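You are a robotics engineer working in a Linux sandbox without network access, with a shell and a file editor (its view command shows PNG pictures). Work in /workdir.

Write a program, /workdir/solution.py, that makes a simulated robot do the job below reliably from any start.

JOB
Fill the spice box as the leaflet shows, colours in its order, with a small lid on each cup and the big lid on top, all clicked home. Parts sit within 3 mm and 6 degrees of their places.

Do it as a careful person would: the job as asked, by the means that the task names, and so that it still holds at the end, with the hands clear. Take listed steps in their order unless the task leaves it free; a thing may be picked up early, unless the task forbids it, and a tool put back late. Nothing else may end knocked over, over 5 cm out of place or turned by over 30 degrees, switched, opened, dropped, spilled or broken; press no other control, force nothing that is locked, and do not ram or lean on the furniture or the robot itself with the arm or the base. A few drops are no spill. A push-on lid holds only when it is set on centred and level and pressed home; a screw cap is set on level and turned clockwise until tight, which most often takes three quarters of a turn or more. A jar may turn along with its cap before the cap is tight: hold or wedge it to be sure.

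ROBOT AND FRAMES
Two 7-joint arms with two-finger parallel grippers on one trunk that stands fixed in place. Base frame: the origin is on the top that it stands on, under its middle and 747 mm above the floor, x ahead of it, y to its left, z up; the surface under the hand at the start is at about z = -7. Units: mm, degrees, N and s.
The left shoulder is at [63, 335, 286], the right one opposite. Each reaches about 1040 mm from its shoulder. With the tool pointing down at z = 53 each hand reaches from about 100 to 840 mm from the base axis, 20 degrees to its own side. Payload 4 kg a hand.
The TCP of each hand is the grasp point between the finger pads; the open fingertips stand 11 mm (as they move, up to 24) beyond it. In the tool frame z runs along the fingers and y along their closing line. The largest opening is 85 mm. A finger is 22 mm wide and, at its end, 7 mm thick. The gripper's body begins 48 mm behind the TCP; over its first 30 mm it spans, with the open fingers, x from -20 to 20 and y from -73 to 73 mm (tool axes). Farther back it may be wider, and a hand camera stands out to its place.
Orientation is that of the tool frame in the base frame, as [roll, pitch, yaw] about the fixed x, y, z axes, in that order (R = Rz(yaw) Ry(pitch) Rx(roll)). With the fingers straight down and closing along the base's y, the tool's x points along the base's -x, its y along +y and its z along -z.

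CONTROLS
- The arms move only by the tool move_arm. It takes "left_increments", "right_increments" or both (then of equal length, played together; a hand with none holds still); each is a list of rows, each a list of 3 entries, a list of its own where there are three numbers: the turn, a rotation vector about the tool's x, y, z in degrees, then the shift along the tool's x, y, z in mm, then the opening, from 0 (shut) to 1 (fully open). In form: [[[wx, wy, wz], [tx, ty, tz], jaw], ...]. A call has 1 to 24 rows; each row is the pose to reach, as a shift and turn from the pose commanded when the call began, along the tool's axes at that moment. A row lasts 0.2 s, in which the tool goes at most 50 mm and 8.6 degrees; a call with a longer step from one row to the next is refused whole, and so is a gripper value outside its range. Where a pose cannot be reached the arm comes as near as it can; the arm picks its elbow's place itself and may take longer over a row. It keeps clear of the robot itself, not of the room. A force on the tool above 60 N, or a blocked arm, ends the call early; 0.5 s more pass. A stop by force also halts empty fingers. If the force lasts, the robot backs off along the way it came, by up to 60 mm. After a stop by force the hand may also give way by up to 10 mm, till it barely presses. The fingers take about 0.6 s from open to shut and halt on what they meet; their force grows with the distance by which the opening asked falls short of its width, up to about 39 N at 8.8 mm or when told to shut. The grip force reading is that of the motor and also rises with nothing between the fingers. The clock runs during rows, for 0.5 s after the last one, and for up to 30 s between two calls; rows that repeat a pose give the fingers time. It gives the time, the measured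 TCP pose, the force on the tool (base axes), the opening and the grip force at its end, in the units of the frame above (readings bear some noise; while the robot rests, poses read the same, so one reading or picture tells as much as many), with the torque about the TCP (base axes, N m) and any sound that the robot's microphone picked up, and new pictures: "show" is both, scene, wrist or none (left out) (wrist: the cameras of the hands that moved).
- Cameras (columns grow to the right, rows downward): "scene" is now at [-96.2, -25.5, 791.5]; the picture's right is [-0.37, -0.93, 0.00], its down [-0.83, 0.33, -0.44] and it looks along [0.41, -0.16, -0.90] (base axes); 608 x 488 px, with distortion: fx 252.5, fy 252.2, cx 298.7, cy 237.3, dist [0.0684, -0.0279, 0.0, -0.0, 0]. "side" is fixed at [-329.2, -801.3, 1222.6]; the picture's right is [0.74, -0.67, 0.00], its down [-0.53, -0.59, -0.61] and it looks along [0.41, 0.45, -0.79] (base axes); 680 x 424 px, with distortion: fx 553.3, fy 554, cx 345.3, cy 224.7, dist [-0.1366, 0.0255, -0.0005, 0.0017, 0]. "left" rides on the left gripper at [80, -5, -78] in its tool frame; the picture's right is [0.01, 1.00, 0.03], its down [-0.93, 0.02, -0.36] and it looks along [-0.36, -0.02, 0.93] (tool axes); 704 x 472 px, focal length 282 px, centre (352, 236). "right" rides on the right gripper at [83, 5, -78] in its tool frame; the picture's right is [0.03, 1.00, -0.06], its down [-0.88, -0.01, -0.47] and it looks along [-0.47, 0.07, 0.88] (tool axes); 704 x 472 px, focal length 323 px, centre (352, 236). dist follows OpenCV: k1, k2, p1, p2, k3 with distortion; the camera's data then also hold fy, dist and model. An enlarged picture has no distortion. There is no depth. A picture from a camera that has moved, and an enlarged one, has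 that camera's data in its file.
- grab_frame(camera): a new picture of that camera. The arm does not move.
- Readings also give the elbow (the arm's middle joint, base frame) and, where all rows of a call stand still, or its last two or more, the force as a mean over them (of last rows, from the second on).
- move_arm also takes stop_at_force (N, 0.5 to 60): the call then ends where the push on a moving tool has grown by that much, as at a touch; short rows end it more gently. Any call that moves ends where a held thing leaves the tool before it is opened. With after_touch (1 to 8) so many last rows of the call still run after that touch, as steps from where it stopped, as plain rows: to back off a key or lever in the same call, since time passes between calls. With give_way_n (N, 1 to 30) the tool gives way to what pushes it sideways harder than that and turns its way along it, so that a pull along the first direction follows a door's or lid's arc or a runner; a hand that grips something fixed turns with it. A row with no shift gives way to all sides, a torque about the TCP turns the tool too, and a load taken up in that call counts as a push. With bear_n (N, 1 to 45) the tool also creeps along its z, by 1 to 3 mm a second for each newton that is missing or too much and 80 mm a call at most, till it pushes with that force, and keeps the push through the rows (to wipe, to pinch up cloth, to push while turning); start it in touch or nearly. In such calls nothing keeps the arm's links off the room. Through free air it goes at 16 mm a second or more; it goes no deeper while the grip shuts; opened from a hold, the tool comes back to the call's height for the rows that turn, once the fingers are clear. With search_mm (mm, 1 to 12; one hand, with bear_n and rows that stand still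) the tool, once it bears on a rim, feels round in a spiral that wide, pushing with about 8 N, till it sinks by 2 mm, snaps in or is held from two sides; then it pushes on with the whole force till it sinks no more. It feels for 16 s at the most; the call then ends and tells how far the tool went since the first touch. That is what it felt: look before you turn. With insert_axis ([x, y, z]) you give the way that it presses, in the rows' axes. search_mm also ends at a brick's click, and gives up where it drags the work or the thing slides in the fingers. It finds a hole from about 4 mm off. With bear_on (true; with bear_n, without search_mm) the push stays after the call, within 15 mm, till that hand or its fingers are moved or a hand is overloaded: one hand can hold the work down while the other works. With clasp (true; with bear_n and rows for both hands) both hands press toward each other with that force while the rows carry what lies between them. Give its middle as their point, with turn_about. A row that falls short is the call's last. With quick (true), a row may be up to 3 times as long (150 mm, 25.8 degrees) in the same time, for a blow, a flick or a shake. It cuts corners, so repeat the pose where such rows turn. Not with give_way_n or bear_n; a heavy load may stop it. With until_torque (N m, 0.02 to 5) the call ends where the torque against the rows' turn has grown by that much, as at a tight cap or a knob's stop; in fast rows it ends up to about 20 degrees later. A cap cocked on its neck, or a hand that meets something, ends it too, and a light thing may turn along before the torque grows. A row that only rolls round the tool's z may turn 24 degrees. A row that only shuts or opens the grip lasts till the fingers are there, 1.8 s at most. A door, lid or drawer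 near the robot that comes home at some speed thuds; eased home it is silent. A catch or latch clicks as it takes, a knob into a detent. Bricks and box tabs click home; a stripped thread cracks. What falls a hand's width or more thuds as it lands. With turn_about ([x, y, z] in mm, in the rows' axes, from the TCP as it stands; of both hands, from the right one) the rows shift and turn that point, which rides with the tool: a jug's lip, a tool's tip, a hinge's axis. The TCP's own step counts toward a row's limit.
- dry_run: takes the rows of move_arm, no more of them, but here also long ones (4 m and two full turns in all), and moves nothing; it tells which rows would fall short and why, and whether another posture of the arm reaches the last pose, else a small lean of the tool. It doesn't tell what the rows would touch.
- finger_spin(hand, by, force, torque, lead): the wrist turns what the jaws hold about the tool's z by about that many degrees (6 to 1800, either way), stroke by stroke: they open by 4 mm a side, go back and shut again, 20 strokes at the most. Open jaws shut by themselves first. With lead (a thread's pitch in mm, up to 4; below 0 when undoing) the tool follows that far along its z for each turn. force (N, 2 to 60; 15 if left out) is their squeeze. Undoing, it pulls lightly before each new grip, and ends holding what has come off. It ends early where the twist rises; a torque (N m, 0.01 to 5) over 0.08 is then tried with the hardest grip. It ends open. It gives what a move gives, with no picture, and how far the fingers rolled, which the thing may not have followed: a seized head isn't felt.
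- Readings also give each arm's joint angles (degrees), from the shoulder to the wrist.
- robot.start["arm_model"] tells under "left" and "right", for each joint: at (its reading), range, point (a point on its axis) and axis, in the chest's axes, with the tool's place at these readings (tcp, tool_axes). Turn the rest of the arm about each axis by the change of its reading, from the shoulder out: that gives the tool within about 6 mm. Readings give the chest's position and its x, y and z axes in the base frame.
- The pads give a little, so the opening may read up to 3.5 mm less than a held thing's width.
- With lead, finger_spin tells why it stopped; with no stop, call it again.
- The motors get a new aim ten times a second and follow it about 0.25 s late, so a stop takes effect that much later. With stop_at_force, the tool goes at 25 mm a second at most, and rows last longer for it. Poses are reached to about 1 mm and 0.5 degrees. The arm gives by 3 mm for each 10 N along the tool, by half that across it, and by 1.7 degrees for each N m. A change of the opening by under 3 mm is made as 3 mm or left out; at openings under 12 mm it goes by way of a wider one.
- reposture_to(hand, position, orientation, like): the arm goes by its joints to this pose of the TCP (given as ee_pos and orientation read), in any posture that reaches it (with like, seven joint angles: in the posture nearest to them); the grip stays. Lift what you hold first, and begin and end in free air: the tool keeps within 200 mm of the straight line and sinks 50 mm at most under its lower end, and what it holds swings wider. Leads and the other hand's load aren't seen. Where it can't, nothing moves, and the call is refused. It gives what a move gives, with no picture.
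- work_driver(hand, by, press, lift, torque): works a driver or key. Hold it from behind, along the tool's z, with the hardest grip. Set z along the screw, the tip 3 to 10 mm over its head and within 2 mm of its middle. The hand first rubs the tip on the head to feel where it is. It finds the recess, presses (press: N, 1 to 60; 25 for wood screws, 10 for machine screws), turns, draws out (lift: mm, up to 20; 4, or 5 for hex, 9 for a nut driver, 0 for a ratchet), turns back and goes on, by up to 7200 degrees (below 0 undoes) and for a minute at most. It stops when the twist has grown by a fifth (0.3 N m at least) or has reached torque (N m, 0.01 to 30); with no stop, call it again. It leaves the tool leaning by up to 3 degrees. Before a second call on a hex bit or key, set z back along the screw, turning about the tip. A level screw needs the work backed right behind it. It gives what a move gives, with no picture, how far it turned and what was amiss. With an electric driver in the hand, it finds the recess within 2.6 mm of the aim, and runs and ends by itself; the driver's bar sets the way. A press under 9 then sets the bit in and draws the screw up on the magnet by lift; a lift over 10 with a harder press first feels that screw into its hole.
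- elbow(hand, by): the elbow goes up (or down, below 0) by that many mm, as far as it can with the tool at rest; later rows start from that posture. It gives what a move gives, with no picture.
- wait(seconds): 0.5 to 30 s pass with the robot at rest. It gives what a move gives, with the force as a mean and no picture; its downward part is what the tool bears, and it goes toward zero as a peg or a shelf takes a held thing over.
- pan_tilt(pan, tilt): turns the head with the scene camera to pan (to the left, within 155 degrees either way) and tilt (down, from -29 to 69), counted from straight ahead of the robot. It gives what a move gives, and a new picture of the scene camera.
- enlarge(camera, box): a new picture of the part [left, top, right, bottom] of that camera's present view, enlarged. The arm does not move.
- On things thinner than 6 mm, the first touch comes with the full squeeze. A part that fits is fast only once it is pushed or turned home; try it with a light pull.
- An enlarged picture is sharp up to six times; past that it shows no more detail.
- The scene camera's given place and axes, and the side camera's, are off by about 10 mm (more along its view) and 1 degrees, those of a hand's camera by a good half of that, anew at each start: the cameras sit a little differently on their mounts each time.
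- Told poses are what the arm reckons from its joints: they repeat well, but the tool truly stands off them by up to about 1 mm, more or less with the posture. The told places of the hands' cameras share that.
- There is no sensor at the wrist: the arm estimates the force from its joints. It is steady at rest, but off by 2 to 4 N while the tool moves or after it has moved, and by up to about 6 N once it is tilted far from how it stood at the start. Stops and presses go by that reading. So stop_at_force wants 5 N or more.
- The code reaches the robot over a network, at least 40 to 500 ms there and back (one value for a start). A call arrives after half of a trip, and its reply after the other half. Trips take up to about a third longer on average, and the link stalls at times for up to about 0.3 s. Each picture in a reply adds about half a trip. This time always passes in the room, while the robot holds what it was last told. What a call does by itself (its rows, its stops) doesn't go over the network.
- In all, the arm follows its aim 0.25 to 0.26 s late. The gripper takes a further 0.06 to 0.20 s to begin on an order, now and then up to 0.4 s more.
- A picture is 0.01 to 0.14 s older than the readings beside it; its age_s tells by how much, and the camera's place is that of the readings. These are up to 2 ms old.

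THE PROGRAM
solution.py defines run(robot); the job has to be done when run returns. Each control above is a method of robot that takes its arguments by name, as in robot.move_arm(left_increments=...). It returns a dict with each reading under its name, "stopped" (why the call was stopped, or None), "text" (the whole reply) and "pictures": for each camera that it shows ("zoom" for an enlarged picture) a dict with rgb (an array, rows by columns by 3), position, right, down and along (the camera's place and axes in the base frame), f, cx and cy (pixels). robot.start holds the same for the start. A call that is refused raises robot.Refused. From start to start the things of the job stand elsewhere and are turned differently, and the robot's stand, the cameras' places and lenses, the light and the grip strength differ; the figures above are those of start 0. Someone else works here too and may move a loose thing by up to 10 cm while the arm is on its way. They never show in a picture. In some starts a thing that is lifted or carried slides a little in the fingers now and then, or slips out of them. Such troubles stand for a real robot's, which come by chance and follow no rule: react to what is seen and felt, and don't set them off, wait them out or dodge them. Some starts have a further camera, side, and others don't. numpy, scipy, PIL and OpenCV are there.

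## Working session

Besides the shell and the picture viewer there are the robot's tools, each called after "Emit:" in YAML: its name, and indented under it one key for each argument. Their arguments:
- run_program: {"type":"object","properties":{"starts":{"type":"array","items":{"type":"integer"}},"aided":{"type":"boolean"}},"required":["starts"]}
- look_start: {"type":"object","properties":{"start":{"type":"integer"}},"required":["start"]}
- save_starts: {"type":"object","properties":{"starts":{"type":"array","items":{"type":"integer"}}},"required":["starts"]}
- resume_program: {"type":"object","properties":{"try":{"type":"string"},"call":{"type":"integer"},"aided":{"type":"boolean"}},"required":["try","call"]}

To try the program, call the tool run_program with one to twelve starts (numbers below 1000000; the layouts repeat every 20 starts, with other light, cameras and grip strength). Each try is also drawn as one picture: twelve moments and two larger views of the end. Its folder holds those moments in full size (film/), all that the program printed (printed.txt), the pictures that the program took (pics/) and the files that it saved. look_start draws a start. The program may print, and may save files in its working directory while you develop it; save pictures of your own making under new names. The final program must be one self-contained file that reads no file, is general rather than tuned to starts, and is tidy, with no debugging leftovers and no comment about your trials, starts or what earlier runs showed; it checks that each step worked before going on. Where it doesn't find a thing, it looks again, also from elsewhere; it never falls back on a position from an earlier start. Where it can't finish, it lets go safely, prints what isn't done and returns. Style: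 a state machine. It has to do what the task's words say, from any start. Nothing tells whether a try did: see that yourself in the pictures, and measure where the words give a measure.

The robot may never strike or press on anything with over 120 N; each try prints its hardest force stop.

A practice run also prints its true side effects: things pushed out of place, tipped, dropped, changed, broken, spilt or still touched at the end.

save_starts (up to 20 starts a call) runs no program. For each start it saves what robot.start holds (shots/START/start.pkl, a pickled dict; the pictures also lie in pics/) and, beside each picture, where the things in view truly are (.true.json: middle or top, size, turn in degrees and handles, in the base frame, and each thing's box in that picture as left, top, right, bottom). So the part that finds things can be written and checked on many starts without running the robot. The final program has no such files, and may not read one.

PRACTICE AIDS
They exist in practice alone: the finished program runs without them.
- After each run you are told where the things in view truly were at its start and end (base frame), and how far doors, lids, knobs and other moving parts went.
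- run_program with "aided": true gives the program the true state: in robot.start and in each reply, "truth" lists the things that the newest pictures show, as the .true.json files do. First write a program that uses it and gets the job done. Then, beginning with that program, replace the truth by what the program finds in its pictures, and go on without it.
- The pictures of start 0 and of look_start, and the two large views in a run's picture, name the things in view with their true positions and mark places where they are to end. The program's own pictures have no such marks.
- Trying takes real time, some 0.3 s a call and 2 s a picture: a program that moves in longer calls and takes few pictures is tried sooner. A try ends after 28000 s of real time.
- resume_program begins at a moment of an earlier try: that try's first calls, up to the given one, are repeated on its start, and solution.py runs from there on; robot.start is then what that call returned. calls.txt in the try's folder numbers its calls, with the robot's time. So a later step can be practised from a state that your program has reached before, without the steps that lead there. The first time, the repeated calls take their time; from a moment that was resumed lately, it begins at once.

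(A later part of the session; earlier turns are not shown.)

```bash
        """Room between the hand and all else. Only the pads may come near the parts in skip."""
        centres = pose.point[..., None, :] + (HAND[:, :3] - [0, 0, PINCH]) @ np.swapaxes(arm.axes(pose), -1, -2)
        groups = [(centres[..., :4, :], HAND[:4, 3], skip), (centres[..., 4:, :], HAND[4:, 3], ())]
        if wide:
            rim = circle_points(np.zeros(3), self.scale * BOX_RADIUS, 16)[:, 0]
            groups.append((pose.point[..., None, :] + rim, 0.0, skip))
        along, rise = unit(self.sheet[2] - self.sheet[3]), unit(self.sheet[0] - self.sheet[3])
        front, width = np.cross(along, rise), np.linalg.norm(self.sheet[2] - self.sheet[3])
        rooms = []
        for points, radii, skipped in groups:
            posts = self.posts(arm, skipped)
            beside = np.maximum(gap(points[..., None, :], posts) - posts[:, 2], 0)
            to_posts = np.hypot(beside, np.maximum(points[..., 2:] - posts[:, 3], 0)).min(axis=-1)
            local = points - self.sheet[3]
            off_sheet = [local @ front, abs(local @ along - width / 2) - width / 2, points[..., 2] - self.sheet[0, 2]]
            to_sheet = np.linalg.norm(np.maximum(off_sheet, 0), axis=0)
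            to_wall = (points - self.sheet[0]) @ np.cross(along, UP)
            rooms.append((np.minimum.reduce([to_posts, to_sheet, to_wall]) - radii).min(axis=-1))
        return np.minimum.reduce(rooms)

    def stances(self, arm, point, lean, skip=(), rise=HOVER, back=0.0, wide=False):
        """(cost, pose) for each way to stand at a point and, higher and farther back, to look at it."""
        twists = np.arange(-TWIST_LIMIT, TWIST_LIMIT + 1, 15.0)
        yaws = twists + bearing(point - arm.shoulder)
        points = point + np.array([0 * heading(yaws), 0 * heading(yaws) + UP * rise, UP * rise - back * heading(yaws)])
        poses = Pose(points, yaws - bearing(points - arm.shoulder), lean)
        stretch, room = arm.stretch(poses), self.clearance(arm, poses, skip, wide).min(axis=0)
        fits = (stretch.min(axis=0) > WRIST_REACH[0]) & (stretch.max(axis=0) < WRIST_REACH[1]) & (room > 5)
        cost = ((twists / 110) ** 4 + 0.3 * (twists / 90) ** 2 + (np.maximum(25 - room, 0) / 10) ** 2
                + (np.maximum(275 - stretch[0], 0) / 22) ** 2 + (np.maximum(stretch[0] - 620, 0) / 55) ** 2)
        return [(cost[i], Pose(point, twists[i], lean)) for i in np.argsort(cost) if fits[i]]

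    def ways(self, arm, goal, height):
        """Ways to a pose, up to a height, across and down again; those with room to spare first."""
        start, share = arm.pose, np.linspace(0, 1, 40)
        wide = bool(arm.load and arm.load.part.kind is COVER)
        found = []
        for extra, pull in product((0, 50), (0, 50, -50, 110, -110)):
            points = start.point + share[:, None] * (goal.point - start.point)
            points[:, 0] -= pull * np.sin(np.pi * share)
            points[:, 2] = np.maximum(points[:, 2], height + extra)
            across = Pose(points, start.twist + share * (goal.twist - start.twist),
                          start.lean + share * (goal.lean - start.lean))
            for _ in range(30):
                stretch = arm.stretch(across)
                shift = np.clip(np.clip(stretch, *WRIST_REACH) - stretch, -15, 15)
                points += shift[:, None] * heading(bearing(points - arm.shoulder))
            room = self.clearance(arm, across, wide=wide).min()
            knots = np.column_stack([points, across.twist, across.lean])
            knots = np.vstack([[*start.point, start.twist, start.lean], knots, [*goal.point, goal.twist, goal.lean]])
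            if room > 3:
                found.append((max(22 - room, 0) + 0.03 * (abs(pull) + extra), knots))
        return [knots for _, knots in sorted(found, key=lambda way: way[0])]

    def travel(self, arm, goal):
        """Take the hand, and what it holds, over all things on the table to a pose."""
        hanging = self.pinch_height(arm.load.part.kind, arm.pose.lean) if arm.load else 15.0
        for knots in self.ways(arm, goal, self.height + self.scale * BOX_HEIGHT + 16 + hanging):
            poses = paced(arm, knots, 26.0 if arm.load else 42.0)
            if arm.can_follow(poses):
                arm.follow(poses)
                return
        raise Setback(f"no free way for the {arm.side} arm")


def paced(arm, knots, stride):
    """Poses one row apart along knots (x, y, z, twist, lean), easing in and out."""
    steps = np.diff(knots, axis=0)
    turns = np.hypot(steps[:, 3] + wrap(np.diff(bearing(knots[:, :3] - arm.shoulder))), steps[:, 4])
    rows = np.maximum(np.linalg.norm(steps[:, :3] * [1, 1, 1.5], axis=1) / stride, turns / 7.8)
    clock = np.concatenate([[0], np.cumsum(rows + 1e-6)])
    speeds = np.concatenate([[0.3, 0.65], np.ones(max(int(np.ceil(clock[-1] - 1.9)), 0)), [0.65, 0.3]])
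    times = np.cumsum(speeds) / speeds.sum() * clock[-1]
    values = np.column_stack([np.interp(times, clock, column) for column in knots.T])
    return [Pose(v[:3], v[3], v[4]) for v in values]


E
cat > src/g_survey.py <<'E'
# ------------------------------------------------------------------ survey

# Poses round the shoulder: radius, angle, height, twist, lean.
PARK = (320, 55, 240)
OVERVIEWS = ((310, 25, 225, 0, 12), (350, -10, 240, 0, 10), (310, -62, 215, 0, 5))
CROSS_VIEWS = ((290, -15, 150, -85, 12), (290, 15, 160, 75, 5))


def spice_colour(part, scale):
    """Colour of a cup's filling, relative to its steel rim, from the steepest views."""
    rim = part.mark + UP * scale * (CUP_HEIGHT - part.kind.mark_height)
    views = sorted((c.view for c in part.sightings), key=lambda view: unit(rim - view.place)[2])
    colours = []
    for view in views[:3]:
        middle = view.along_ray(rim - UP * 4, rim[2])
        radii = [2, 5, 8, 11, 13] if part.kind is CUP else [14, 16, 18]
        points = circle_points(middle, scale * np.array(radii), 24)
        filling = view.sample(view.rgb, points)[view.sees(points)]
        steel = view.sample(view.rgb, circle_points(rim, scale * CUP_RADIUS - np.linspace(0, 1.5, 5))).reshape(-1, 3)
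        steel = steel[np.argsort(steel.min(axis=1))[-40:]].mean(axis=0)
        if len(filling):
            colours.append(np.median(filling, axis=0) / steel)
    return np.median(colours, axis=0)


class Survey:
    """Finds the leaflet and the parts, and calibrates the cameras on them."""

    def __init__(self, robot, table):
        self.robot, self.table = robot, table
        self.head = Camera("scene", 10.0, 1.2)
        self.wide = None
        self.leaflet = None
        self.colours = None

    def turn_head(self, pan, tilt):
        self.wide = View(self.robot.pan_tilt(pan=pan, tilt=tilt)["pictures"]["scene"], self.head)

    def head_view(self, points):
        reply = self.robot.enlarge(camera="scene", box=self.wide.frame(np.array(points, float)))
        return View(reply["pictures"]["zoom"], self.head)

    def head_views(self):
        return [self.head_view([[110, -90 * side, 0], [110, 520 * side, 0], [560, 0, 60]]) for side in (1, -1)]

    def read_leaflet(self):
        """Learn the colour and the place in the box that go with each step."""
        for pan, tilt in ((0, 58), (-12, 54), (12, 54), (0, 62)):
            self.turn_head(pan, tilt)
            corners, match = spot_sheet(self.head_view([[400, 440, 0], [400, -500, 0], [780, 0, 270]]))
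            if match < 0.45:
                continue
            middle = corners.mean(axis=0)
            try:
                self.leaflet = Leaflet(self.head_view(middle + 1.15 * (corners - middle)), corners)
            except cv2.error:
                continue
            if self.leaflet.match > 0.45:
                self.colours = self.leaflet.step_colours()
                self.table.places = match_colours(self.colours, self.leaflet.place_colours()).tolist()
                self.table.sheet = self.leaflet.corners(self.table.height)
                return
        raise Setback("the leaflet was not found")

    def park(self, arm):
        if not arm.parked:
            self.table.travel(arm, arm.around(*PARK, lean=arm.pose.lean if arm.load else 0.0))
            arm.raise_elbow()
            arm.parked = True

    def tour(self, arm, poses):
        """Views from those of the poses that the arm can get to."""
        views = []
        for pose in poses:
            if self.table.clearance(arm, pose) > 25 and WRIST_REACH[0] < arm.stretch(pose) < WRIST_REACH[1]:
                try:
                    self.table.travel(arm, pose)
                except Setback:
                    continue
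                arm.raise_elbow()
                views.append(arm.look())
        self.park(arm)
        return views

    def candidates(self, kind, views, spread, within):
        """Possible parts of a kind on the table, the best attested first."""
        table, circles = self.table, []
        z = table.height + table.scale * kind.mark_height + (0 if kind is BOX else 3)
        toward_robot = np.cross(unit(table.sheet[2] - table.sheet[3]), UP)
        for view in views:
            aim = view.along_ray(view.place + view.axes[:, 2], z)
            middle = np.array([290, np.clip(aim[1], -350, 350), z])
            for circle in sightings(view, kind, middle, 340, table.scale, spread):
                on_sheet = cv2.pointPolygonTest(view.project(table.sheet).astype(np.float32),
                                                view.project(circle.centre).tolist(), False) > 0
                if not on_sheet or (circle.centre - table.sheet[3]) @ toward_robot > 10:
                    circles.append(circle)
        return gather(kind, circles, within)

    def trace(self, part, views):
        """Collect a part's sightings afresh, from where it is believed to be."""
        kind, scale = part.kind, self.table.scale
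        circles = (fit_circle(view, part.mark, scale * kind.mark_radius, kind.edge) for view in views)
        found = [c for c in circles if c and c.support > 0.5 and looks_like(kind, c, scale)
                 and abs(c.radius - scale * kind.mark_radius) < 1.5]
        part.sightings = found or part.sightings

    def calibrate(self):
        """Look at the box and the trays from many sides and fit the cameras' mounts."""
        table = self.table
        views = self.head_views()
        boxes = self.candidates(BOX, views + [self.head_view([[110, 250, 0], [560, -300, 60]])], 0.13, 25)
        table.box = boxes[0] if boxes else None
        middle = table.box.mark if boxes else table.sheet[2:].mean(axis=0) - [180, 0, 0]
        for arm in table.arms:
            radius, angle = gap(middle, arm.shoulder), arm.outward * bearing(middle - arm.shoulder)
            round_box = ((radius, angle, 210, 0, 15), (radius - 20, angle, 155, 100, 0),
                         (radius - 60, angle, 135, -45, -15), (radius - 20, angle, 155, -100, 0))
            views += self.tour(arm, [arm.around(*pose) for pose in OVERVIEWS + round_box + CROSS_VIEWS])
        parts = [part for kind, count in ((BOX, 1), (COVER, 1), (CUP, 7))
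                 for part in self.candidates(kind, views, 0.14, 22)[:count]]
        if not parts or parts[0].kind is not BOX:
            raise Setback("the box was not found")
        table.box = parts[0]
        for stage in range(3):
            adjust(parts, [self.head] + [arm.camera for arm in table.arms])
            for view in views:
                view.remount()
            table.scale = np.median([c.radius_at(table.box.mark) for c in table.box.sightings]) / BOX_RADIUS
            table.height = table.foot(table.box)[2]
            table.sheet = self.sheet_corners()
            if stage == 0:
                parts += self.candidates(LID, views, 0.12, 10)[:7]
            for part in parts:
                self.trace(part, views)
        table.ring_turn = bearing(table.sheet[3] - table.sheet[2]) - 90
        return views

    def sheet_corners(self):
        self.leaflet.view.remount()
        return self.leaflet.corners(self.table.height)

    def settle(self, part, views):
        """Place a part where its lines of sight meet, on the table or on a tray."""
        table = self.table
        usual = table.height + table.scale * part.kind.mark_height + (0 if part.kind is BOX else 0.7 * TRAY_FLOOR)
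        for _ in range(2):
            part.mark = least_squares(
                lambda mark: np.append([ray_miss(c, mark) / 0.4 for c in part.sightings], (mark[2] - usual) / 3),
                part.mark, loss="soft_l1").x
            self.trace(part, views)

    def take_stock(self, views, held=None):
        """List the loose parts that the views show, and tell the cups by their colours."""
        table = self.table
        steps = [step for step in range(len(table.packed), 7) if not held or step != held.step]
        found = [table.box]
        for kind in (COVER, JAR, CUP, LID):
            for part in self.candidates(kind, views, 0.12 if kind in (LID, JAR) else 0.06, 10):
                self.settle(part, views)
                apart = all(gap(part.mark, other.mark) > 0.9 * table.scale * (kind.radius + other.kind.radius)
                            for other in found)
                if apart and -4 < table.foot(part)[2] - table.height < 10:
                    found.append(part)
        cups = sorted((p for p in found if p.kind in (CUP, JAR)), key=lambda p: -len(p.sightings))[:len(steps)]
        if cups:
            matches = match_colours([spice_colour(cup, table.scale) for cup in cups], self.colours[steps])
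            for cup, index in zip(cups, matches):
                cup.step = steps[index]
        table.loose = cups + [p for p in found if p.kind is LID] + [p for p in found if p.kind is COVER][:1]


E
python3 - <<'E'
s=open('/workdir/src/d_parts.py').read()
s=s.replace('''    if kind is LID:
        disc = fit_circle(view, circle.centre - UP * scale * (KNOB_HEIGHT + 1), scale * CUP_RADIUS)
        return bool(disc and disc.support > 0.5 * disc.visible and gap(disc.centre, circle.centre) < 3)
''','''    if kind in (LID, JAR):
        disc = fit_circle(view, circle.centre - UP * scale * (KNOB_HEIGHT + 1), scale * CUP_RADIUS)
        return bool(disc and disc.support > 0.5 * disc.visible and gap(disc.centre, circle.centre) < 3)
''')
open('/workdir/src/d_parts.py','w').write(s)
E
cat > src/h_job.py <<'E'
# ----------------------------------------------------------------- the job

class Job:
    """The state machine. Each state is a method that returns the next state."""

    def __init__(self, robot):
        self.robot = robot
        self.arms = [Arm(robot, "left"), Arm(robot, "right")]
        self.table = Table(self.arms)
        self.survey = Survey(robot, self.table)
        self.arm = self.arms[0]
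        self.covered = False

    def run(self):
        state, setbacks = self.clear_view, 0
        while state:
            try:
                state = state()
            except (Setback, self.robot.Refused) as trouble:
                print("Setback:", trouble)
                setbacks += 1
                state = self.recover if setbacks < 4 else None

    def clear_view(self):
        for arm in self.arms:
            pose = arm.pose
            angle = arm.outward * bearing(pose.point - arm.shoulder)
            high = max(pose.point[2], 300)
            stops = [pose, pose.at_height(high), arm.around(PARK[0], angle, high, pose.twist * arm.outward)]
            stops += [arm.around(PARK[0], angle + t * (PARK[1] - angle), high + t * (PARK[2] - high),
                                 (1 - t) * pose.twist * arm.outward) for t in np.linspace(0.1, 1, 10)]
            arm.follow(paced(arm, np.array([[*p.point, p.twist, p.lean] for p in stops]), 40))
            arm.raise_elbow()
            arm.parked = True
        return self.look_round

    def look_round(self):
        self.survey.read_leaflet()
        self.survey.take_stock(self.survey.calibrate())
        return self.choose

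    def recover(self):
        arm = self.arm
        arm.set_opening(arm.opening)
        if arm.load and arm.width < 5:
            arm.load = None
        views = [arm.look()]
        if arm.load:
            return None
        arm.slide(arm.pose.point + UP * 30)
        self.survey.park(arm)
        views = self.survey.head_views()
        for arm in self.arms:
            arm.opening = FULL_OPENING
            views += self.survey.tour(arm, [arm.around(*pose) for pose in OVERVIEWS + CROSS_VIEWS])
        box = self.survey.candidates(BOX, views, 0.05, 10)[0]
        self.survey.settle(box, views)
        self.table.box.mark[:2] = box.mark[:2]
        self.survey.take_stock(views)
        return self.choose

    def stances(self, arm, lean, kind, foot, skip):
        table = self.table
        point = foot + UP * table.pinch_height(kind, lean)
        rise = max(HOVER, table.height + table.scale * BOX_HEIGHT + 16 - foot[2])
        wide = kind is COVER and table.box in skip
        back = 70.0 if wide else max(lean, 0) * 2.0
        return table.stances(arm, point, lean, skip, rise, back, wide)

    def effort(self, *site):
        stances = self.stances(*site)
        return stances[0][0] if stances else 1000.0

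    def seat(self, part):
        return part.mark - UP * self.table.scale * (COVER_PLUG if part.kind is BOX else LID_PLUG)

    def choose(self):
        table = self.table
        holds = list(product(self.arms, LEANS))
        base = np.array([LEANS[lean] for _, lean in holds])

        def efforts(kind, foot, *skip):
            return np.array([self.effort(arm, lean, kind, foot, skip) for arm, lean in holds])

        step = len(table.packed)
        if step == 7:
            self.part = table.of_kind(COVER)[0]
            costs = base + efforts(COVER, table.foot(self.part), self.part) + efforts(COVER, self.seat(table.box), table.box)
            self.then = self.close_box
        else:
            cups = sorted(table.of_kind(CUP, JAR), key=lambda cup: cup.step)
            if not cups or cups[0].step != step:
                raise Setback("cup missing")
            self.cup = cups[0]
            if self.cup.kind is JAR:
                self.part, self.then = self.cup, self.pack
                costs = base + efforts(JAR, table.foot(self.cup), self.cup) + efforts(JAR, table.place_of(step), table.box)
            else:
                cups, lids = [c for c in cups if c.kind is CUP], table.of_kind(LID)
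                cups = cups[:len(lids)]
                closing = np.array([base + efforts(LID, self.seat(c), c) + efforts(JAR, table.place_of(c.step), table.box) for c in cups])
                fetching = np.array([efforts(LID, table.foot(lid), lid) for lid in lids])
                direct = (closing[:, None] + fetching[None]).min(axis=2)
                relayed = 9 + closing.min(axis=1)[:, None] + (fetching + base).min(axis=1)[None]
                index = linear_sum_assignment(np.minimum(direct, relayed))[1][0]
                self.part, self.then = lids[index], self.close_cup
                costs = closing[0] + fetching[index]
                if relayed[0, index] < direct[0, index]:
                    best = 1e9
                    for spot, rough in self.free_spots():
                        there = efforts(LID, spot)
                        total = (base + fetching[index] + there).min() + (closing[0] + there).min() + rough
                        if total < best:
                            best, self.spot, costs = total, spot, base + fetching[index] + there
                    self.then = self.relay
        if costs.min() >= 1000:
            raise Setback("out of reach")
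        self.arm, self.lean = holds[costs.argmin()]
        return self.pick

    def free_spots(self):
        table = self.table
        for arm in self.arms:
            self.survey.park(arm)
        view = self.survey.head_view([[100, 330, 0], [100, -330, 0], [520, 0, 0]])
        smooth = cv2.GaussianBlur(view.rgb, (0, 0), 1.5)
        spots = []
        for x, y in product(range(140, 461, 20), range(-260, 261, 20)):
            spot = np.array([x, y, table.height + TRAY_FLOOR])
            posts = table.posts(None, ())
            if (gap(spot, posts) - posts[:, 2]).min() > 48:
                colours = view.sample(smooth, circle_points(spot, np.arange(4, 42, 3), 36)).reshape(-1, 3)
                spread = np.ptp(np.percentile(colours, [1, 99], axis=0), axis=0).max() / colours.mean()
                tint = colours / colours.sum(axis=1, keepdims=True)
                rough = spread + 3 * np.ptp(np.percentile(tint, [1, 99], axis=0), axis=0).max()
                spots.append((spot, 12 * rough))
        return sorted(spots, key=lambda s: s[1])[:60]

    def hover(self, kind, foot, *skip):
        arm, table = self.arm, self.table
        for other in self.arms:
            if other is not arm:
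                self.survey.park(other)
        for _, pose in self.stances(arm, self.lean, kind, foot, skip)[:5]:
            self.axes = arm.axes(pose)
            wide = kind is COVER and table.box in skip
            back = 70.0 if wide else max(self.lean, 0) * 2.0
            rise = max(HOVER, table.box.mark[2] + 16 - foot[2]) if table.box in skip else HOVER
            point = pose.point + UP * rise - back * heading(bearing(self.axes[:, 0]))
            above = Pose(point, pose.twist + bearing(pose.point - arm.shoulder) - bearing(point - arm.shoulder), pose.lean)
            table.travel(arm, above)
            arm.raise_elbow()
            return
        raise Setback("no stance")

    def locate(self, part):
        table, kind = self.table, part.kind
        view = self.arm.look_closely(circle_points(part.mark - UP * 8 * (kind in (LID, JAR)), table.scale * kind.radius + 14))
        found = find_circles(view, part.mark, 10, table.scale * kind.mark_radius, 0.07, kind.edge, 2, 0.3)
        found = [c for c in found if c.contrast > 0.25]
        if not found:
            raise Setback(f"the {kind.name} is not where it was")
        self.last = found[0]
        part.mark = found[0].centre

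    def lower(self, point, guarded):
        """Come straight down to just above a point."""
        arm = self.arm
        arm.slide(point + UP * guarded, self.axes)
        for height in (0.6 * guarded, 4.0):
            if arm.slide(point + UP * height, self.axes, 5, stop_at_force=7) and arm.pose.point[2] > point[2] + height + 1.5:
                raise Setback("blocked on the way down")

    def pick(self):
        arm, table, part = self.arm, self.table, self.part
        knob = 2 * table.scale * part.kind.knob_radius
        arm.opening = knob + 16
        self.hover(part.kind, table.foot(part), part)
        self.locate(part)
        point = table.foot(part) + UP * table.pinch_height(part.kind, self.lean)
        self.lower(point, 24)
        arm.slide(point, self.axes, 2, stop_at_force=7)
        arm.set_opening(0)
        if abs(arm.width - knob) > 3:
            raise Setback("missed the knob")
        arm.load = Load(part, (part.mark - arm.tcp) @ arm.tool * [1, 0, 1], UP @ arm.tool)
        table.loose.remove(part)
        self.inspect()
        return self.then

    def inspect(self):
        arm = self.arm
        load = arm.load
        mark = arm.tcp + arm.tool @ load.mark
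        kind = load.part.kind
        view = arm.look_closely(circle_points(mark - UP * 18 * (kind is not COVER), self.table.scale * kind.radius + 6))
        return view

    def pinch_for(self, foot):
        load = self.arm.load
        return foot + UP * self.table.scale * load.part.kind.mark_height + self.axes @ ([0, 0, PINCH] - load.mark)

    def press_on(self, vessel):
        arm = self.arm
        self.hover(arm.load.part.kind, self.seat(vessel), vessel)
        self.locate(vessel)
        self.inspect()
        point = self.pinch_for(self.seat(vessel))
        self.lower(point + UP * 7, 14)
        arm.slide(point - UP * 3, self.axes, 1.5, stop_at_force=6)
        depth, clicked = 0, arm.heard_click()
        while not clicked and arm.force[2] < 48 and depth < 45:
            arm.slide(arm.pose.point - UP * 3, step=1)
            depth += 3
            clicked = arm.heard_click()
            if arm.force[2] > 12 and arm.pose.point[2] > point[2] + 3.3:
                break
        if not clicked:
            raise Setback("no click")
        kind = arm.load.part.kind
        sunk = point[2] - arm.pose.point[2]
        arm.load.mark += arm.load.axis * np.clip(sunk, 0, 3)
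        arm.slide(arm.pose.point + UP * (arm.force[2] - 1) / 2.4, step=3)

    def close_cup(self):
        self.press_on(self.cup)
        self.table.loose.remove(self.cup)
        self.cup.kind = JAR
        self.arm.load.part = self.cup
        self.inspect()
        return self.pack

    def set_down(self, foot, guarded):
        arm = self.arm
        point = self.pinch_for(foot)
        self.lower(point, guarded)
        arm.slide(point - UP * 9, self.axes, 1.5, stop_at_force=5)
        return self.release()

    def release(self):
        arm = self.arm
        part = arm.load.part
        part.mark = arm.tcp + arm.tool @ arm.load.mark
        arm.load = None
        arm.set_opening(arm.width + 11)
        arm.slide(arm.pose.point + UP * 60, step=12)
        return part

    def pack(self):
        table = self.table
        self.hover(JAR, table.place_of(self.cup.step), table.box)
        self.locate(table.box)
        self.inspect()
        table.packed.append(self.set_down(table.place_of(self.cup.step), table.scale * BOX_HEIGHT + 3))
        self.arm.look()
        return self.choose

    def relay(self):
        self.hover(LID, self.spot)
        self.inspect()
        self.table.loose.append(self.set_down(self.spot, 15))
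        return self.choose

    def close_box(self):
        self.press_on(self.table.box)
        self.release()
        self.arm.look()
        self.survey.park(self.arm)
        print("done")


def run(robot):
    Job(robot).run()
E
cat > dev/hook.py <<'E'


# ======================= development logging only =======================
import pickle as _pk, traceback as _tb, time as _time
np.set_printoptions(precision=2, suppress=True, linewidth=200)
_LOG = open('log.txt', 'w'); _N = [0]; _TR = {'t': []}; _META = []
def _log(*a): print(f'[{_N[0]}]', *a, file=_LOG, flush=True)
class _Spy:
    def __init__(s, r): s._r = r; s.start = r.start; s.Refused = r.Refused; s.last = r.start; _TR['t'] = r.start.get('truth', [])
    def __getattr__(s, n):
        f = getattr(s._r, n)
        def g(**k):
            r = f(**k); _N[0] += 1
            if n == 'dry_run':
                if 'fall short' in r['text']: _log('   DRY', r['text'][:260])
                return r
            if 'left_ee_pos' in r: s.last = r
            if r.get('pictures'):
                if 'truth' in r: _TR['t'] = r['truth']
                _META.append((_N[0], n, k.get('camera'), {c: dict(p, rgb=cv2.imencode('.png', p['rgb'])[1]) for c, p in r['pictures'].items()},
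                              {a: b for a, b in s.last.items() if a not in ('pictures', 'truth', 'text')}, r.get('truth'), _TR.get('state')))
            ex = [x[:150] for x in r['text'].split('\n') if not x.startswith(('left_', 'right_', 'time_s', 'chest', 'head ')) and 'joints allow' not in x and 'its own' not in x]
            if n in ('move_arm', 'elbow', 'reposture_to'):
                h = k.get('hand') or ('left' if 'left_increments' in k else 'right')
                _log('      .', n[:4], h[0], len(k.get(h + '_increments', [])), r['time_s'], r[h + '_ee_pos'], 'F', r[h + '_contact_force'], 'w', r[h + '_grip_width'], 'J', [int(x) for x in r[h + '_joint angles']], ' '.join(ex).replace('the force on the tool changed by as much as was asked', 'TOUCH').split('; the commanded')[0])
            return r
        return g
def _near(p, d=20):
    return [(t['name'][:9], t['centre'][:2], t['foot_top_z'], t['tilt']) for t in _TR['t'] if gap(t['centre'], p) < d]
def _wrap(cls, name, before=None, after=None):
    if not hasattr(cls, name): return
    f = getattr(cls, name)
    def g(self, *a, **k):
        c = before(self, *a, **k) if before else None
        r = f(self, *a, **k)
        if after: after(self, r, c, *a, **k)
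        return r
    g.__name__ = name
    setattr(cls, name, g)
def _state(n):
    def b(s, *a, **k): _TR['state'] = n; _log('STATE', n)
    return b
_STATES = 'clear_view look_round recover choose pick close_cup pack relay close_box check_box search finish give_up put_aside'.split()
for _n in _STATES: _wrap(Job, _n, _state(_n))
E
cat > dev/hook2.py <<'E'
def _stock(s, r, c, *a, **k):
    t = s.table
    _log('scale', round(t.scale * 175, 1), 'table', round(t.height, 1), 'places', t.places, 'box', t.box.mark, 'mounts', [x.camera.mount for x in t.arms])
    for p in t.loose: _log('   part', p.kind.name, p.step, p.mark, len(p.sightings), _near(p.mark))
_wrap(Survey, 'take_stock', None, _stock)
_wrap(Job, 'choose', None, lambda s, r, c: _log('  plan', s.arm.side, s.lean, s.part.kind.name, s.part.mark, s.then.__name__))
_wrap(Job, 'locate', lambda s, p: p.mark.copy(), lambda s, r, c, p: _log('  locate', p.kind.name, 'was', c, 'now', p.mark, 'r %.2f sup %.2f/%.2f con %.2f' % (s.last.radius / s.table.scale, s.last.support, s.last.visible, s.last.contrast), _near(p.mark)))
def _insp(s, r, c):
    a = s.arm; m = a.tcp + a.tool @ a.load.mark
    _log('  inhand', a.load.part.kind.name, m, _near(m, 12))
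_wrap(Job, 'inspect', None, _insp)
_wrap(Job, 'pinch_for', None, lambda s, r, c, f: _log('  aim tcp', r - PINCH * s.axes[:, 2], 'foot', f))
E
cat > dev/hook3.py <<'E'
_run = run
_print = print
def print(*a, **k):
    if 'file' not in k: _log('PRINT', *a)
    _print(*a, **k)
def run(robot):
    t = _time.time()
    try: _run(_Spy(robot))
    except Exception: _log(_tb.format_exc()); raise
    finally:
        _log('real', _time.time() - t, 'cpu', _time.process_time()); _pk.dump(_META, open('meta.pkl', 'wb'))
E
cat > dev/build.sh <<'E'
#!/bin/bash
cd /workdir
if [ "$1" = final ]; then cat src/*.py > solution.py; else cat src/*.py dev/hook.py dev/hook2.py dev/hook3.py > solution.py; fi
python3 -m py_compile solution.py && wc -l solution.py
E
chmod +x dev/build.sh; dev/build.sh
```

```text
1259 solution.py
```

Emit:
run_program:
  starts: [0]
  aided: true

```text
start 0: the program crashed; ended at 87 s after 85 calls; force stops 0; side effects: none; picture: runs/007_start0/film.png
truly, at the start (base frame, mm): round spice box middle [214.0, -113.0, 26.0], turned 100.0 degrees; mustard cup middle [324.0, 261.0, 16.0], turned 170.0 degrees; chilli cup middle [403.0, 76.0, 16.0], turned 169.0 degrees; fennel cup middle [147.0, 132.0, 13.0], turned 126.0 degrees; split gram cup middle [383.0, 184.0, 16.0], turned 46.0 degrees; cumin cup middle [239.0, 125.0, 16.0], turned 36.0 degrees; turmeric cup middle [311.0, 157.0, 16.0], turned 103.0 degrees; lentil cup middle [306.0, 78.0, 16.0], turned -102.0 degrees; small clear lid middle [213.0, -314.0, 8.0], turned 95.0 degrees; small clear lid middle [287.0, -319.0, 8.0], turned -92.0 degrees; small clear lid middle [420.0, -92.0, 5.0], turned 89.0 degrees; small clear lid middle [188.0, -395.0, 8.0], turned -49.0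 degrees; small clear lid middle [273.0, -402.0, 8.0], turned 65.0 degrees; small clear lid middle [353.0, -361.0, 8.0], turned -150.0 degrees; small clear lid middle [193.0, -458.0, 8.0], turned -17.0 degrees; big window lid middle [326.0, -527.0, 13.0], turned 109.0 degrees
truly, at the end (base frame, mm): round spice box middle [214.0, -113.0, 26.0], turned 100.0 degrees; mustard cup middle [324.0, 261.0, 16.0], turned 170.0 degrees; chilli cup middle [403.0, 76.0, 16.0], turned 169.0 degrees; fennel cup middle [147.0, 132.0, 13.0], turned 126.0 degrees; split gram cup middle [383.0, 184.0, 16.0], turned 46.0 degrees; cumin cup middle [239.0, 125.0, 16.0], turned 36.0 degrees; turmeric cup middle [311.0, 157.0, 16.0], turned 103.0 degrees; lentil cup middle [306.0, 78.0, 16.0], turned -102.0 degrees; small clear lid middle [213.0, -314.0, 8.0], turned 95.0 degrees; small clear lid middle [287.0, -319.0, 8.0], turned -92.0 degrees; small clear lid middle [420.0, -92.0, 5.0], turned 89.0 degrees; small clear lid middle [188.0, -395.0, 8.0], turned -49.0 degrees; small clear lid middle [273.0, -402.0, 8.0], turned 65.0 degrees; small clear lid middle [353.0, -361.0, 8.0], turned -150.0 degrees; small clear lid middle [193.0, -458.0, 8.0], turned -17.0 degrees; big window lid middle [326.0, -527.0, 13.0], turned 109.0 degrees
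Traceback (most recent call last):
  File "solution.py", line 1256, in run
    try: _run(_Spy(robot))
         ~~~~^^^^^^^^^^^^^
  File "solution.py", line 1192, in run
    Job(robot).run()
    ~~~~~~~~~~~~~~^^
  File "solution.py", line 937, in run
    state = state()
  File "solution.py", line 1227, in g
    r = f(self, *a, **k)
  File "solution.py", line 1227, in g
    r = f(self, *a, **k)
  File "solution.py", line 1022, in choose
    direct = (closing[:, None] + fetching[None]).min(axis=2)
numpy.exceptions.AxisError: axis 2 is out of bounds for array of dimension 2
```

```bash
cd /workdir && ls && wc -l src/*.py dev/*.py && cat runs/007_start0/log.txt | head -80
```

```text
__pycache__
dev
pics
runs
shots
solution.py
src
start0
   58 src/a_head.py
  180 src/b_view.py
  120 src/c_leaflet.py
  102 src/d_parts.py
  149 src/e_arm.py
  138 src/f_world.py
  172 src/g_survey.py
  273 src/h_job.py
   68 dev/collect1.py
   20 dev/common.py
   44 dev/hook.py
   12 dev/hook2.py
   11 dev/hook3.py
   33 dev/lib0.py
   11 dev/mont.py
  442 dev/sol.py
   17 dev/t1.py
    9 dev/t2.py
   19 dev/t3.py
   25 dev/t4.py
   24 dev/t5.py
   13 dev/tr.py
 1940 total
[0] STATE clear_view
[1]       . move l 21 4.8 [378.8, 342.8, 293.2] F [0.2, -1.0, -1.3] w 85.1 J [6, 2, 9, 106, 0, 70, 85] 
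[2]       . move l 20 9.3 [243.9, 591.2, 257.5] F [0.1, -0.8, -1.1] w 85.1 J [-19, 4, 38, 112, -3, 64, 4] 
[3]       . move r 22 14.3 [243.5, -592.4, 257.7] F [0.1, 0.9, 0.5] w 85.1 J [-32, 5, 24, 111, -2, 64, 3] 
[3] STATE look_round
[11]       . move l 8 20.9 [337.5, 459.0, 243.2] F [-0.8, 0.3, -0.7] w 85.1 J [-3, -5, 20, 125, 2, 47, -2] 
[14]       . move l 8 23.3 [401.3, 270.4, 257.5] F [1.4, -1.5, -1.8] w 85.1 J [13, 1, 3, 115, 0, 52, 0] 
[17]       . move l 11 26.3 [205.0, 57.9, 233.8] F [1.9, 0.2, 0.1] w 85.1 J [38, 2, -23, 118, 1, 53, 0] 
[20]       . move l 7 28.5 [222.7, -94.1, 227.5] F [0.9, -0.7, -0.7] w 85.1 J [52, 16, -21, 106, 9, 43, -8] 
[23]       . move l 17 32.7 [217.3, -78.7, 173.3] F [-1.4, -0.7, -1.8] w 85.1 J [70, 25, 2, 99, 0, 54, -98] 
[26]       . move l 22 37.9 [200.3, -46.3, 152.8] F [0.2, -1.0, -0.2] w 85.1 J [56, 34, -30, 96, 26, 68, 16] 
[29]       . move l 11 40.8 [217.6, -78.9, 172.4] F [0.2, -0.6, -0.9] w 85.1 J [36, 35, -50, 98, 30, 60, 72] 
[30]       . elbo l 0 42.6 [217.6, -79.0, 172.6] F [0.7, -0.5, 0.0] w 85.1 J [53, 27, -21, 99, 11, 55, 89] left hand out of reach, approached as far as the arm can: row 1
[33]       . move l 13 45.9 [340.8, 259.1, 168.7] F [-0.4, -0.8, -1.8] w 85.1 J [-2, 10, -4, 126, -15, 46, 109] 
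[35]    DRY left hand would fall short: row 19, 20 (row 19: joint 6, 7 at its end (1 is at the shoulder); short by 3.0 mm and 14.0 degrees; another posture of the arm reaches the last pose)
[36]    DRY left hand would fall short: row 19, 20 (row 19: joint 6, 7 at its end (1 is at the shoulder); short by 2.0 mm and 14.0 degrees; another posture of the arm reaches the last pose)
[37]    DRY left hand would fall short: row 19, 20 (row 19: joint 6, 7 at its end (1 is at the shoulder); short by 2.0 mm and 15.0 degrees; another posture of the arm reaches the last pose)
[38]    DRY left hand would fall short: row 19, 20 (row 19: joint 6, 7 at its end (1 is at the shoulder); short by 3.0 mm and 14.0 degrees; another posture of the arm reaches the last pose)
[39]    DRY left hand would fall short: row 19, 20 (row 19: joint 6, 7 at its end (1 is at the shoulder); short by 2.0 mm and 14.0 degrees; another posture of the arm reaches the last pose)
[40]    DRY left hand would fall short: row 19, 20 (row 19: joint 6, 7 at its end (1 is at the shoulder); short by 2.0 mm and 15.0 degrees; another posture of the arm reaches the last pose)
[41]    DRY left hand would fall short: row 19, 20 (row 19: joint 6, 7 at its end (1 is at the shoulder); short by 2.0 mm and 13.0 degrees; another posture of the arm reaches the last pose)
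[42]    DRY left hand would fall short: row 19, 20 (row 19: joint 6, 7 at its end (1 is at the shoulder); short by 1.0 mm and 16.0 degrees; another posture of the arm reaches the last pose)
[43]    DRY left hand would fall short: row 19, 20 (row 19: joint 6, 7 at its end (1 is at the shoulder); short by 2.0 mm and 13.0 degrees; another posture of the arm reaches the last pose)
[44]    DRY left hand would fall short: row 19, 20 (row 19: joint 6, 7 at its end (1 is at the shoulder); short by 1.0 mm and 16.0 degrees; another posture of the arm reaches the last pose)
[46]       . move l 12 49.8 [289.8, 427.9, 215.4] F [1.4, -0.3, -2.1] w 85.1 J [-16, -4, 11, 129, -4, 50, 49] 
[47]       . move l 12 52.7 [243.4, 591.8, 258.1] F [-0.3, 0.3, -0.3] w 85.1 J [-32, 4, 24, 111, -2, 63, 3] 
[49]       . move r 8 55.1 [337.0, -459.0, 243.2] F [-2.0, 1.0, 0.9] w 85.1 J [-16, -4, 8, 125, 0, 47, 0] 
[52]       . move r 8 57.6 [401.7, -269.0, 256.8] F [-1.5, 0.6, -0.4] w 85.1 J [1, 2, -8, 115, 0, 52, 0] 
[55]       . move r 11 60.5 [203.9, -58.4, 232.8] F [0.8, 0.1, 1.1] w 85.1 J [27, 3, -35, 119, 2, 53, -1] 
[58]       . move r 5 62.3 [222.6, -101.9, 227.8] F [-0.3, 2.2, 0.6] w 85.1 J [21, -8, -27, 131, -8, 41, 11] 
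[61]       . move r 17 66.6 [212.3, -114.5, 173.1] F [-0.9, 0.2, 1.0] w 85.1 J [18, 8, -40, 128, 8, 45, -109] 
[64]       . move r 22 71.8 [188.8, -142.1, 152.4] F [0.2, 1.3, -0.3] w 85.1 J [15, 27, -67, 127, 33, 62, -5] 
[65]       . elbo r 0 74.4 [188.7, -141.9, 152.6] F [-0.5, -0.2, 0.0] w 85.1 J [56, 13, -11, 127, 12, 52, 22] right hand out of reach, approached as far as the arm can: row 1
[68]       . move r 11 77.4 [212.8, -113.5, 172.9] F [-0.9, -0.2, 0.9] w 85.1 J [38, 6, -17, 128, 2, 45, 97] 
[71]       . move r 11 80.4 [340.0, -260.0, 168.4] F [-1.5, 2.3, 1.3] w 85.1 J [8, 10, 8, 126, -18, 46, 112] 
[73]    DRY right hand would fall short: row 19, 20 (row 19: joint 6, 7 at its end (1 is at the shoulder); short by 2.0 mm and 14.0 degrees; another posture of the arm reaches the last pose)
[74]    DRY right hand would fall short: row 19, 20 (row 19: joint 6, 7 at its end (1 is at the shoulder); short by 2.0 mm and 14.0 degrees; another posture of the arm reaches the last pose)
[75]    DRY right hand would fall short: row 19, 20 (row 19: joint 6, 7 at its end (1 is at the shoulder); short by 2.0 mm and 15.0 degrees; another posture of the arm reaches the last pose)
[76]    DRY right hand would fall short: row 19, 20 (row 19: joint 6, 7 at its end (1 is at the shoulder); short by 2.0 mm and 14.0 degrees; another posture of the arm reaches the last pose)
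[77]    DRY right hand would fall short: row 19, 20 (row 19: joint 6, 7 at its end (1 is at the shoulder); short by 2.0 mm and 14.0 degrees; another posture of the arm reaches the last pose)
[78]    DRY right hand would fall short: row 19, 20 (row 19: joint 6, 7 at its end (1 is at the shoulder); short by 2.0 mm and 15.0 degrees; another posture of the arm reaches the last pose)
[79]    DRY right hand would fall short: row 19, 20 (row 19: joint 6, 7 at its end (1 is at the shoulder); short by 2.0 mm and 13.0 degrees; another posture of the arm reaches the last pose)
[80]    DRY right hand would fall short: row 19, 20 (row 19: joint 6, 7 at its end (1 is at the shoulder); short by 1.0 mm and 15.0 degrees; another posture of the arm reaches the last pose)
[81]    DRY right hand would fall short: row 19, 20 (row 19: joint 6, 7 at its end (1 is at the shoulder); short by 2.0 mm and 13.0 degrees; another posture of the arm reaches the last pose)
[82]    DRY right hand would fall short: row 19, 20 (row 19: joint 6, 7 at its end (1 is at the shoulder); short by 1.0 mm and 15.0 degrees; another posture of the arm reaches the last pose)
[84]       . move r 12 84.2 [289.5, -428.3, 214.6] F [-0.4, 2.4, 0.5] w 85.1 J [-5, -4, 21, 130, -3, 50, 47] 
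[85]       . move r 12 87.2 [242.9, -591.7, 257.7] F [-0.9, 2.3, 0.6] w 85.1 J [-23, 4, 35, 111, -3, 64, 4] 
[85] scale 172.0 table -6.9 places [0, 1, 2, 3, 4, 5, 6] box [ 214.15 -112.98   59.91] mounts [array([ 0.1 , -1.5 ,  2.04, -0.44,  0.05,  0.39]), array([ 8.45,  1.84, -8.03,  0.24,  0.14, -0.25])]
[85]    part cup 2 [146.92 132.81  32.49] 8 [('fennel cu', [147.0, 132.0], [-7.0, 32.0], 0)]
[85]    part cup 6 [306.    78.82  36.29] 8 [('lentil cu', [306.0, 78.0], [-4.0, 36.0], 0)]
[85]    part cup 4 [238.88 125.81  36.5 ] 7 [('cumin cup', [239.0, 125.0], [-4.0, 36.0], 0)]
[85]    part cup 1 [402.96  76.18  36.14] 7 [('chilli cu', [403.0, 76.0], [-4.0, 36.0], 0)]
[85]    part cup 5 [311.49 157.5   36.57] 5 [('turmeric ', [311.0, 157.0], [-4.0, 36.0], 0)]
[85]    part cup 3 [383.3  184.49  36.41] 4 [('split gra', [383.0, 184.0], [-4.0, 36.0], 0)]
[85]    part cup 0 [324.21 261.14  36.32] 3 [('mustard c', [324.0, 261.0], [-4.0, 36.0], 0)]
[85]    part big lid None [ 326.66 -526.91    6.01] 5 [('big windo', [326.0, -527.0], [-4.0, 29.0], 0)]
[85] STATE choose
[85] Traceback (most recent call last):
  File "solution.py", line 1256, in run
    try: _run(_Spy(robot))
         ~~~~^^^^^^^^^^^^^
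  File "solution.py", line 1192, in run
    Job(robot).run()
    ~~~~~~~~~~~~~~^^
  File "solution.py", line 937, in run
    state = state()
  File "solution.py", line 1227, in g
    r = f(self, *a, **k)
  File "solution.py", line 1227, in g
    r = f(self, *a, **k)
  File "solution.py", line 1022, in choose
    direct = (closing[:, None] + fetching[None]).min(axis=2)
    return umr_minimum(a, axis, None, out, keepdims, initial, where)
numpy.exceptions.AxisError: axis 2 is out of bounds for array of dimension 2

[85] real 111.56412506103516 cpu 44.831721152
```

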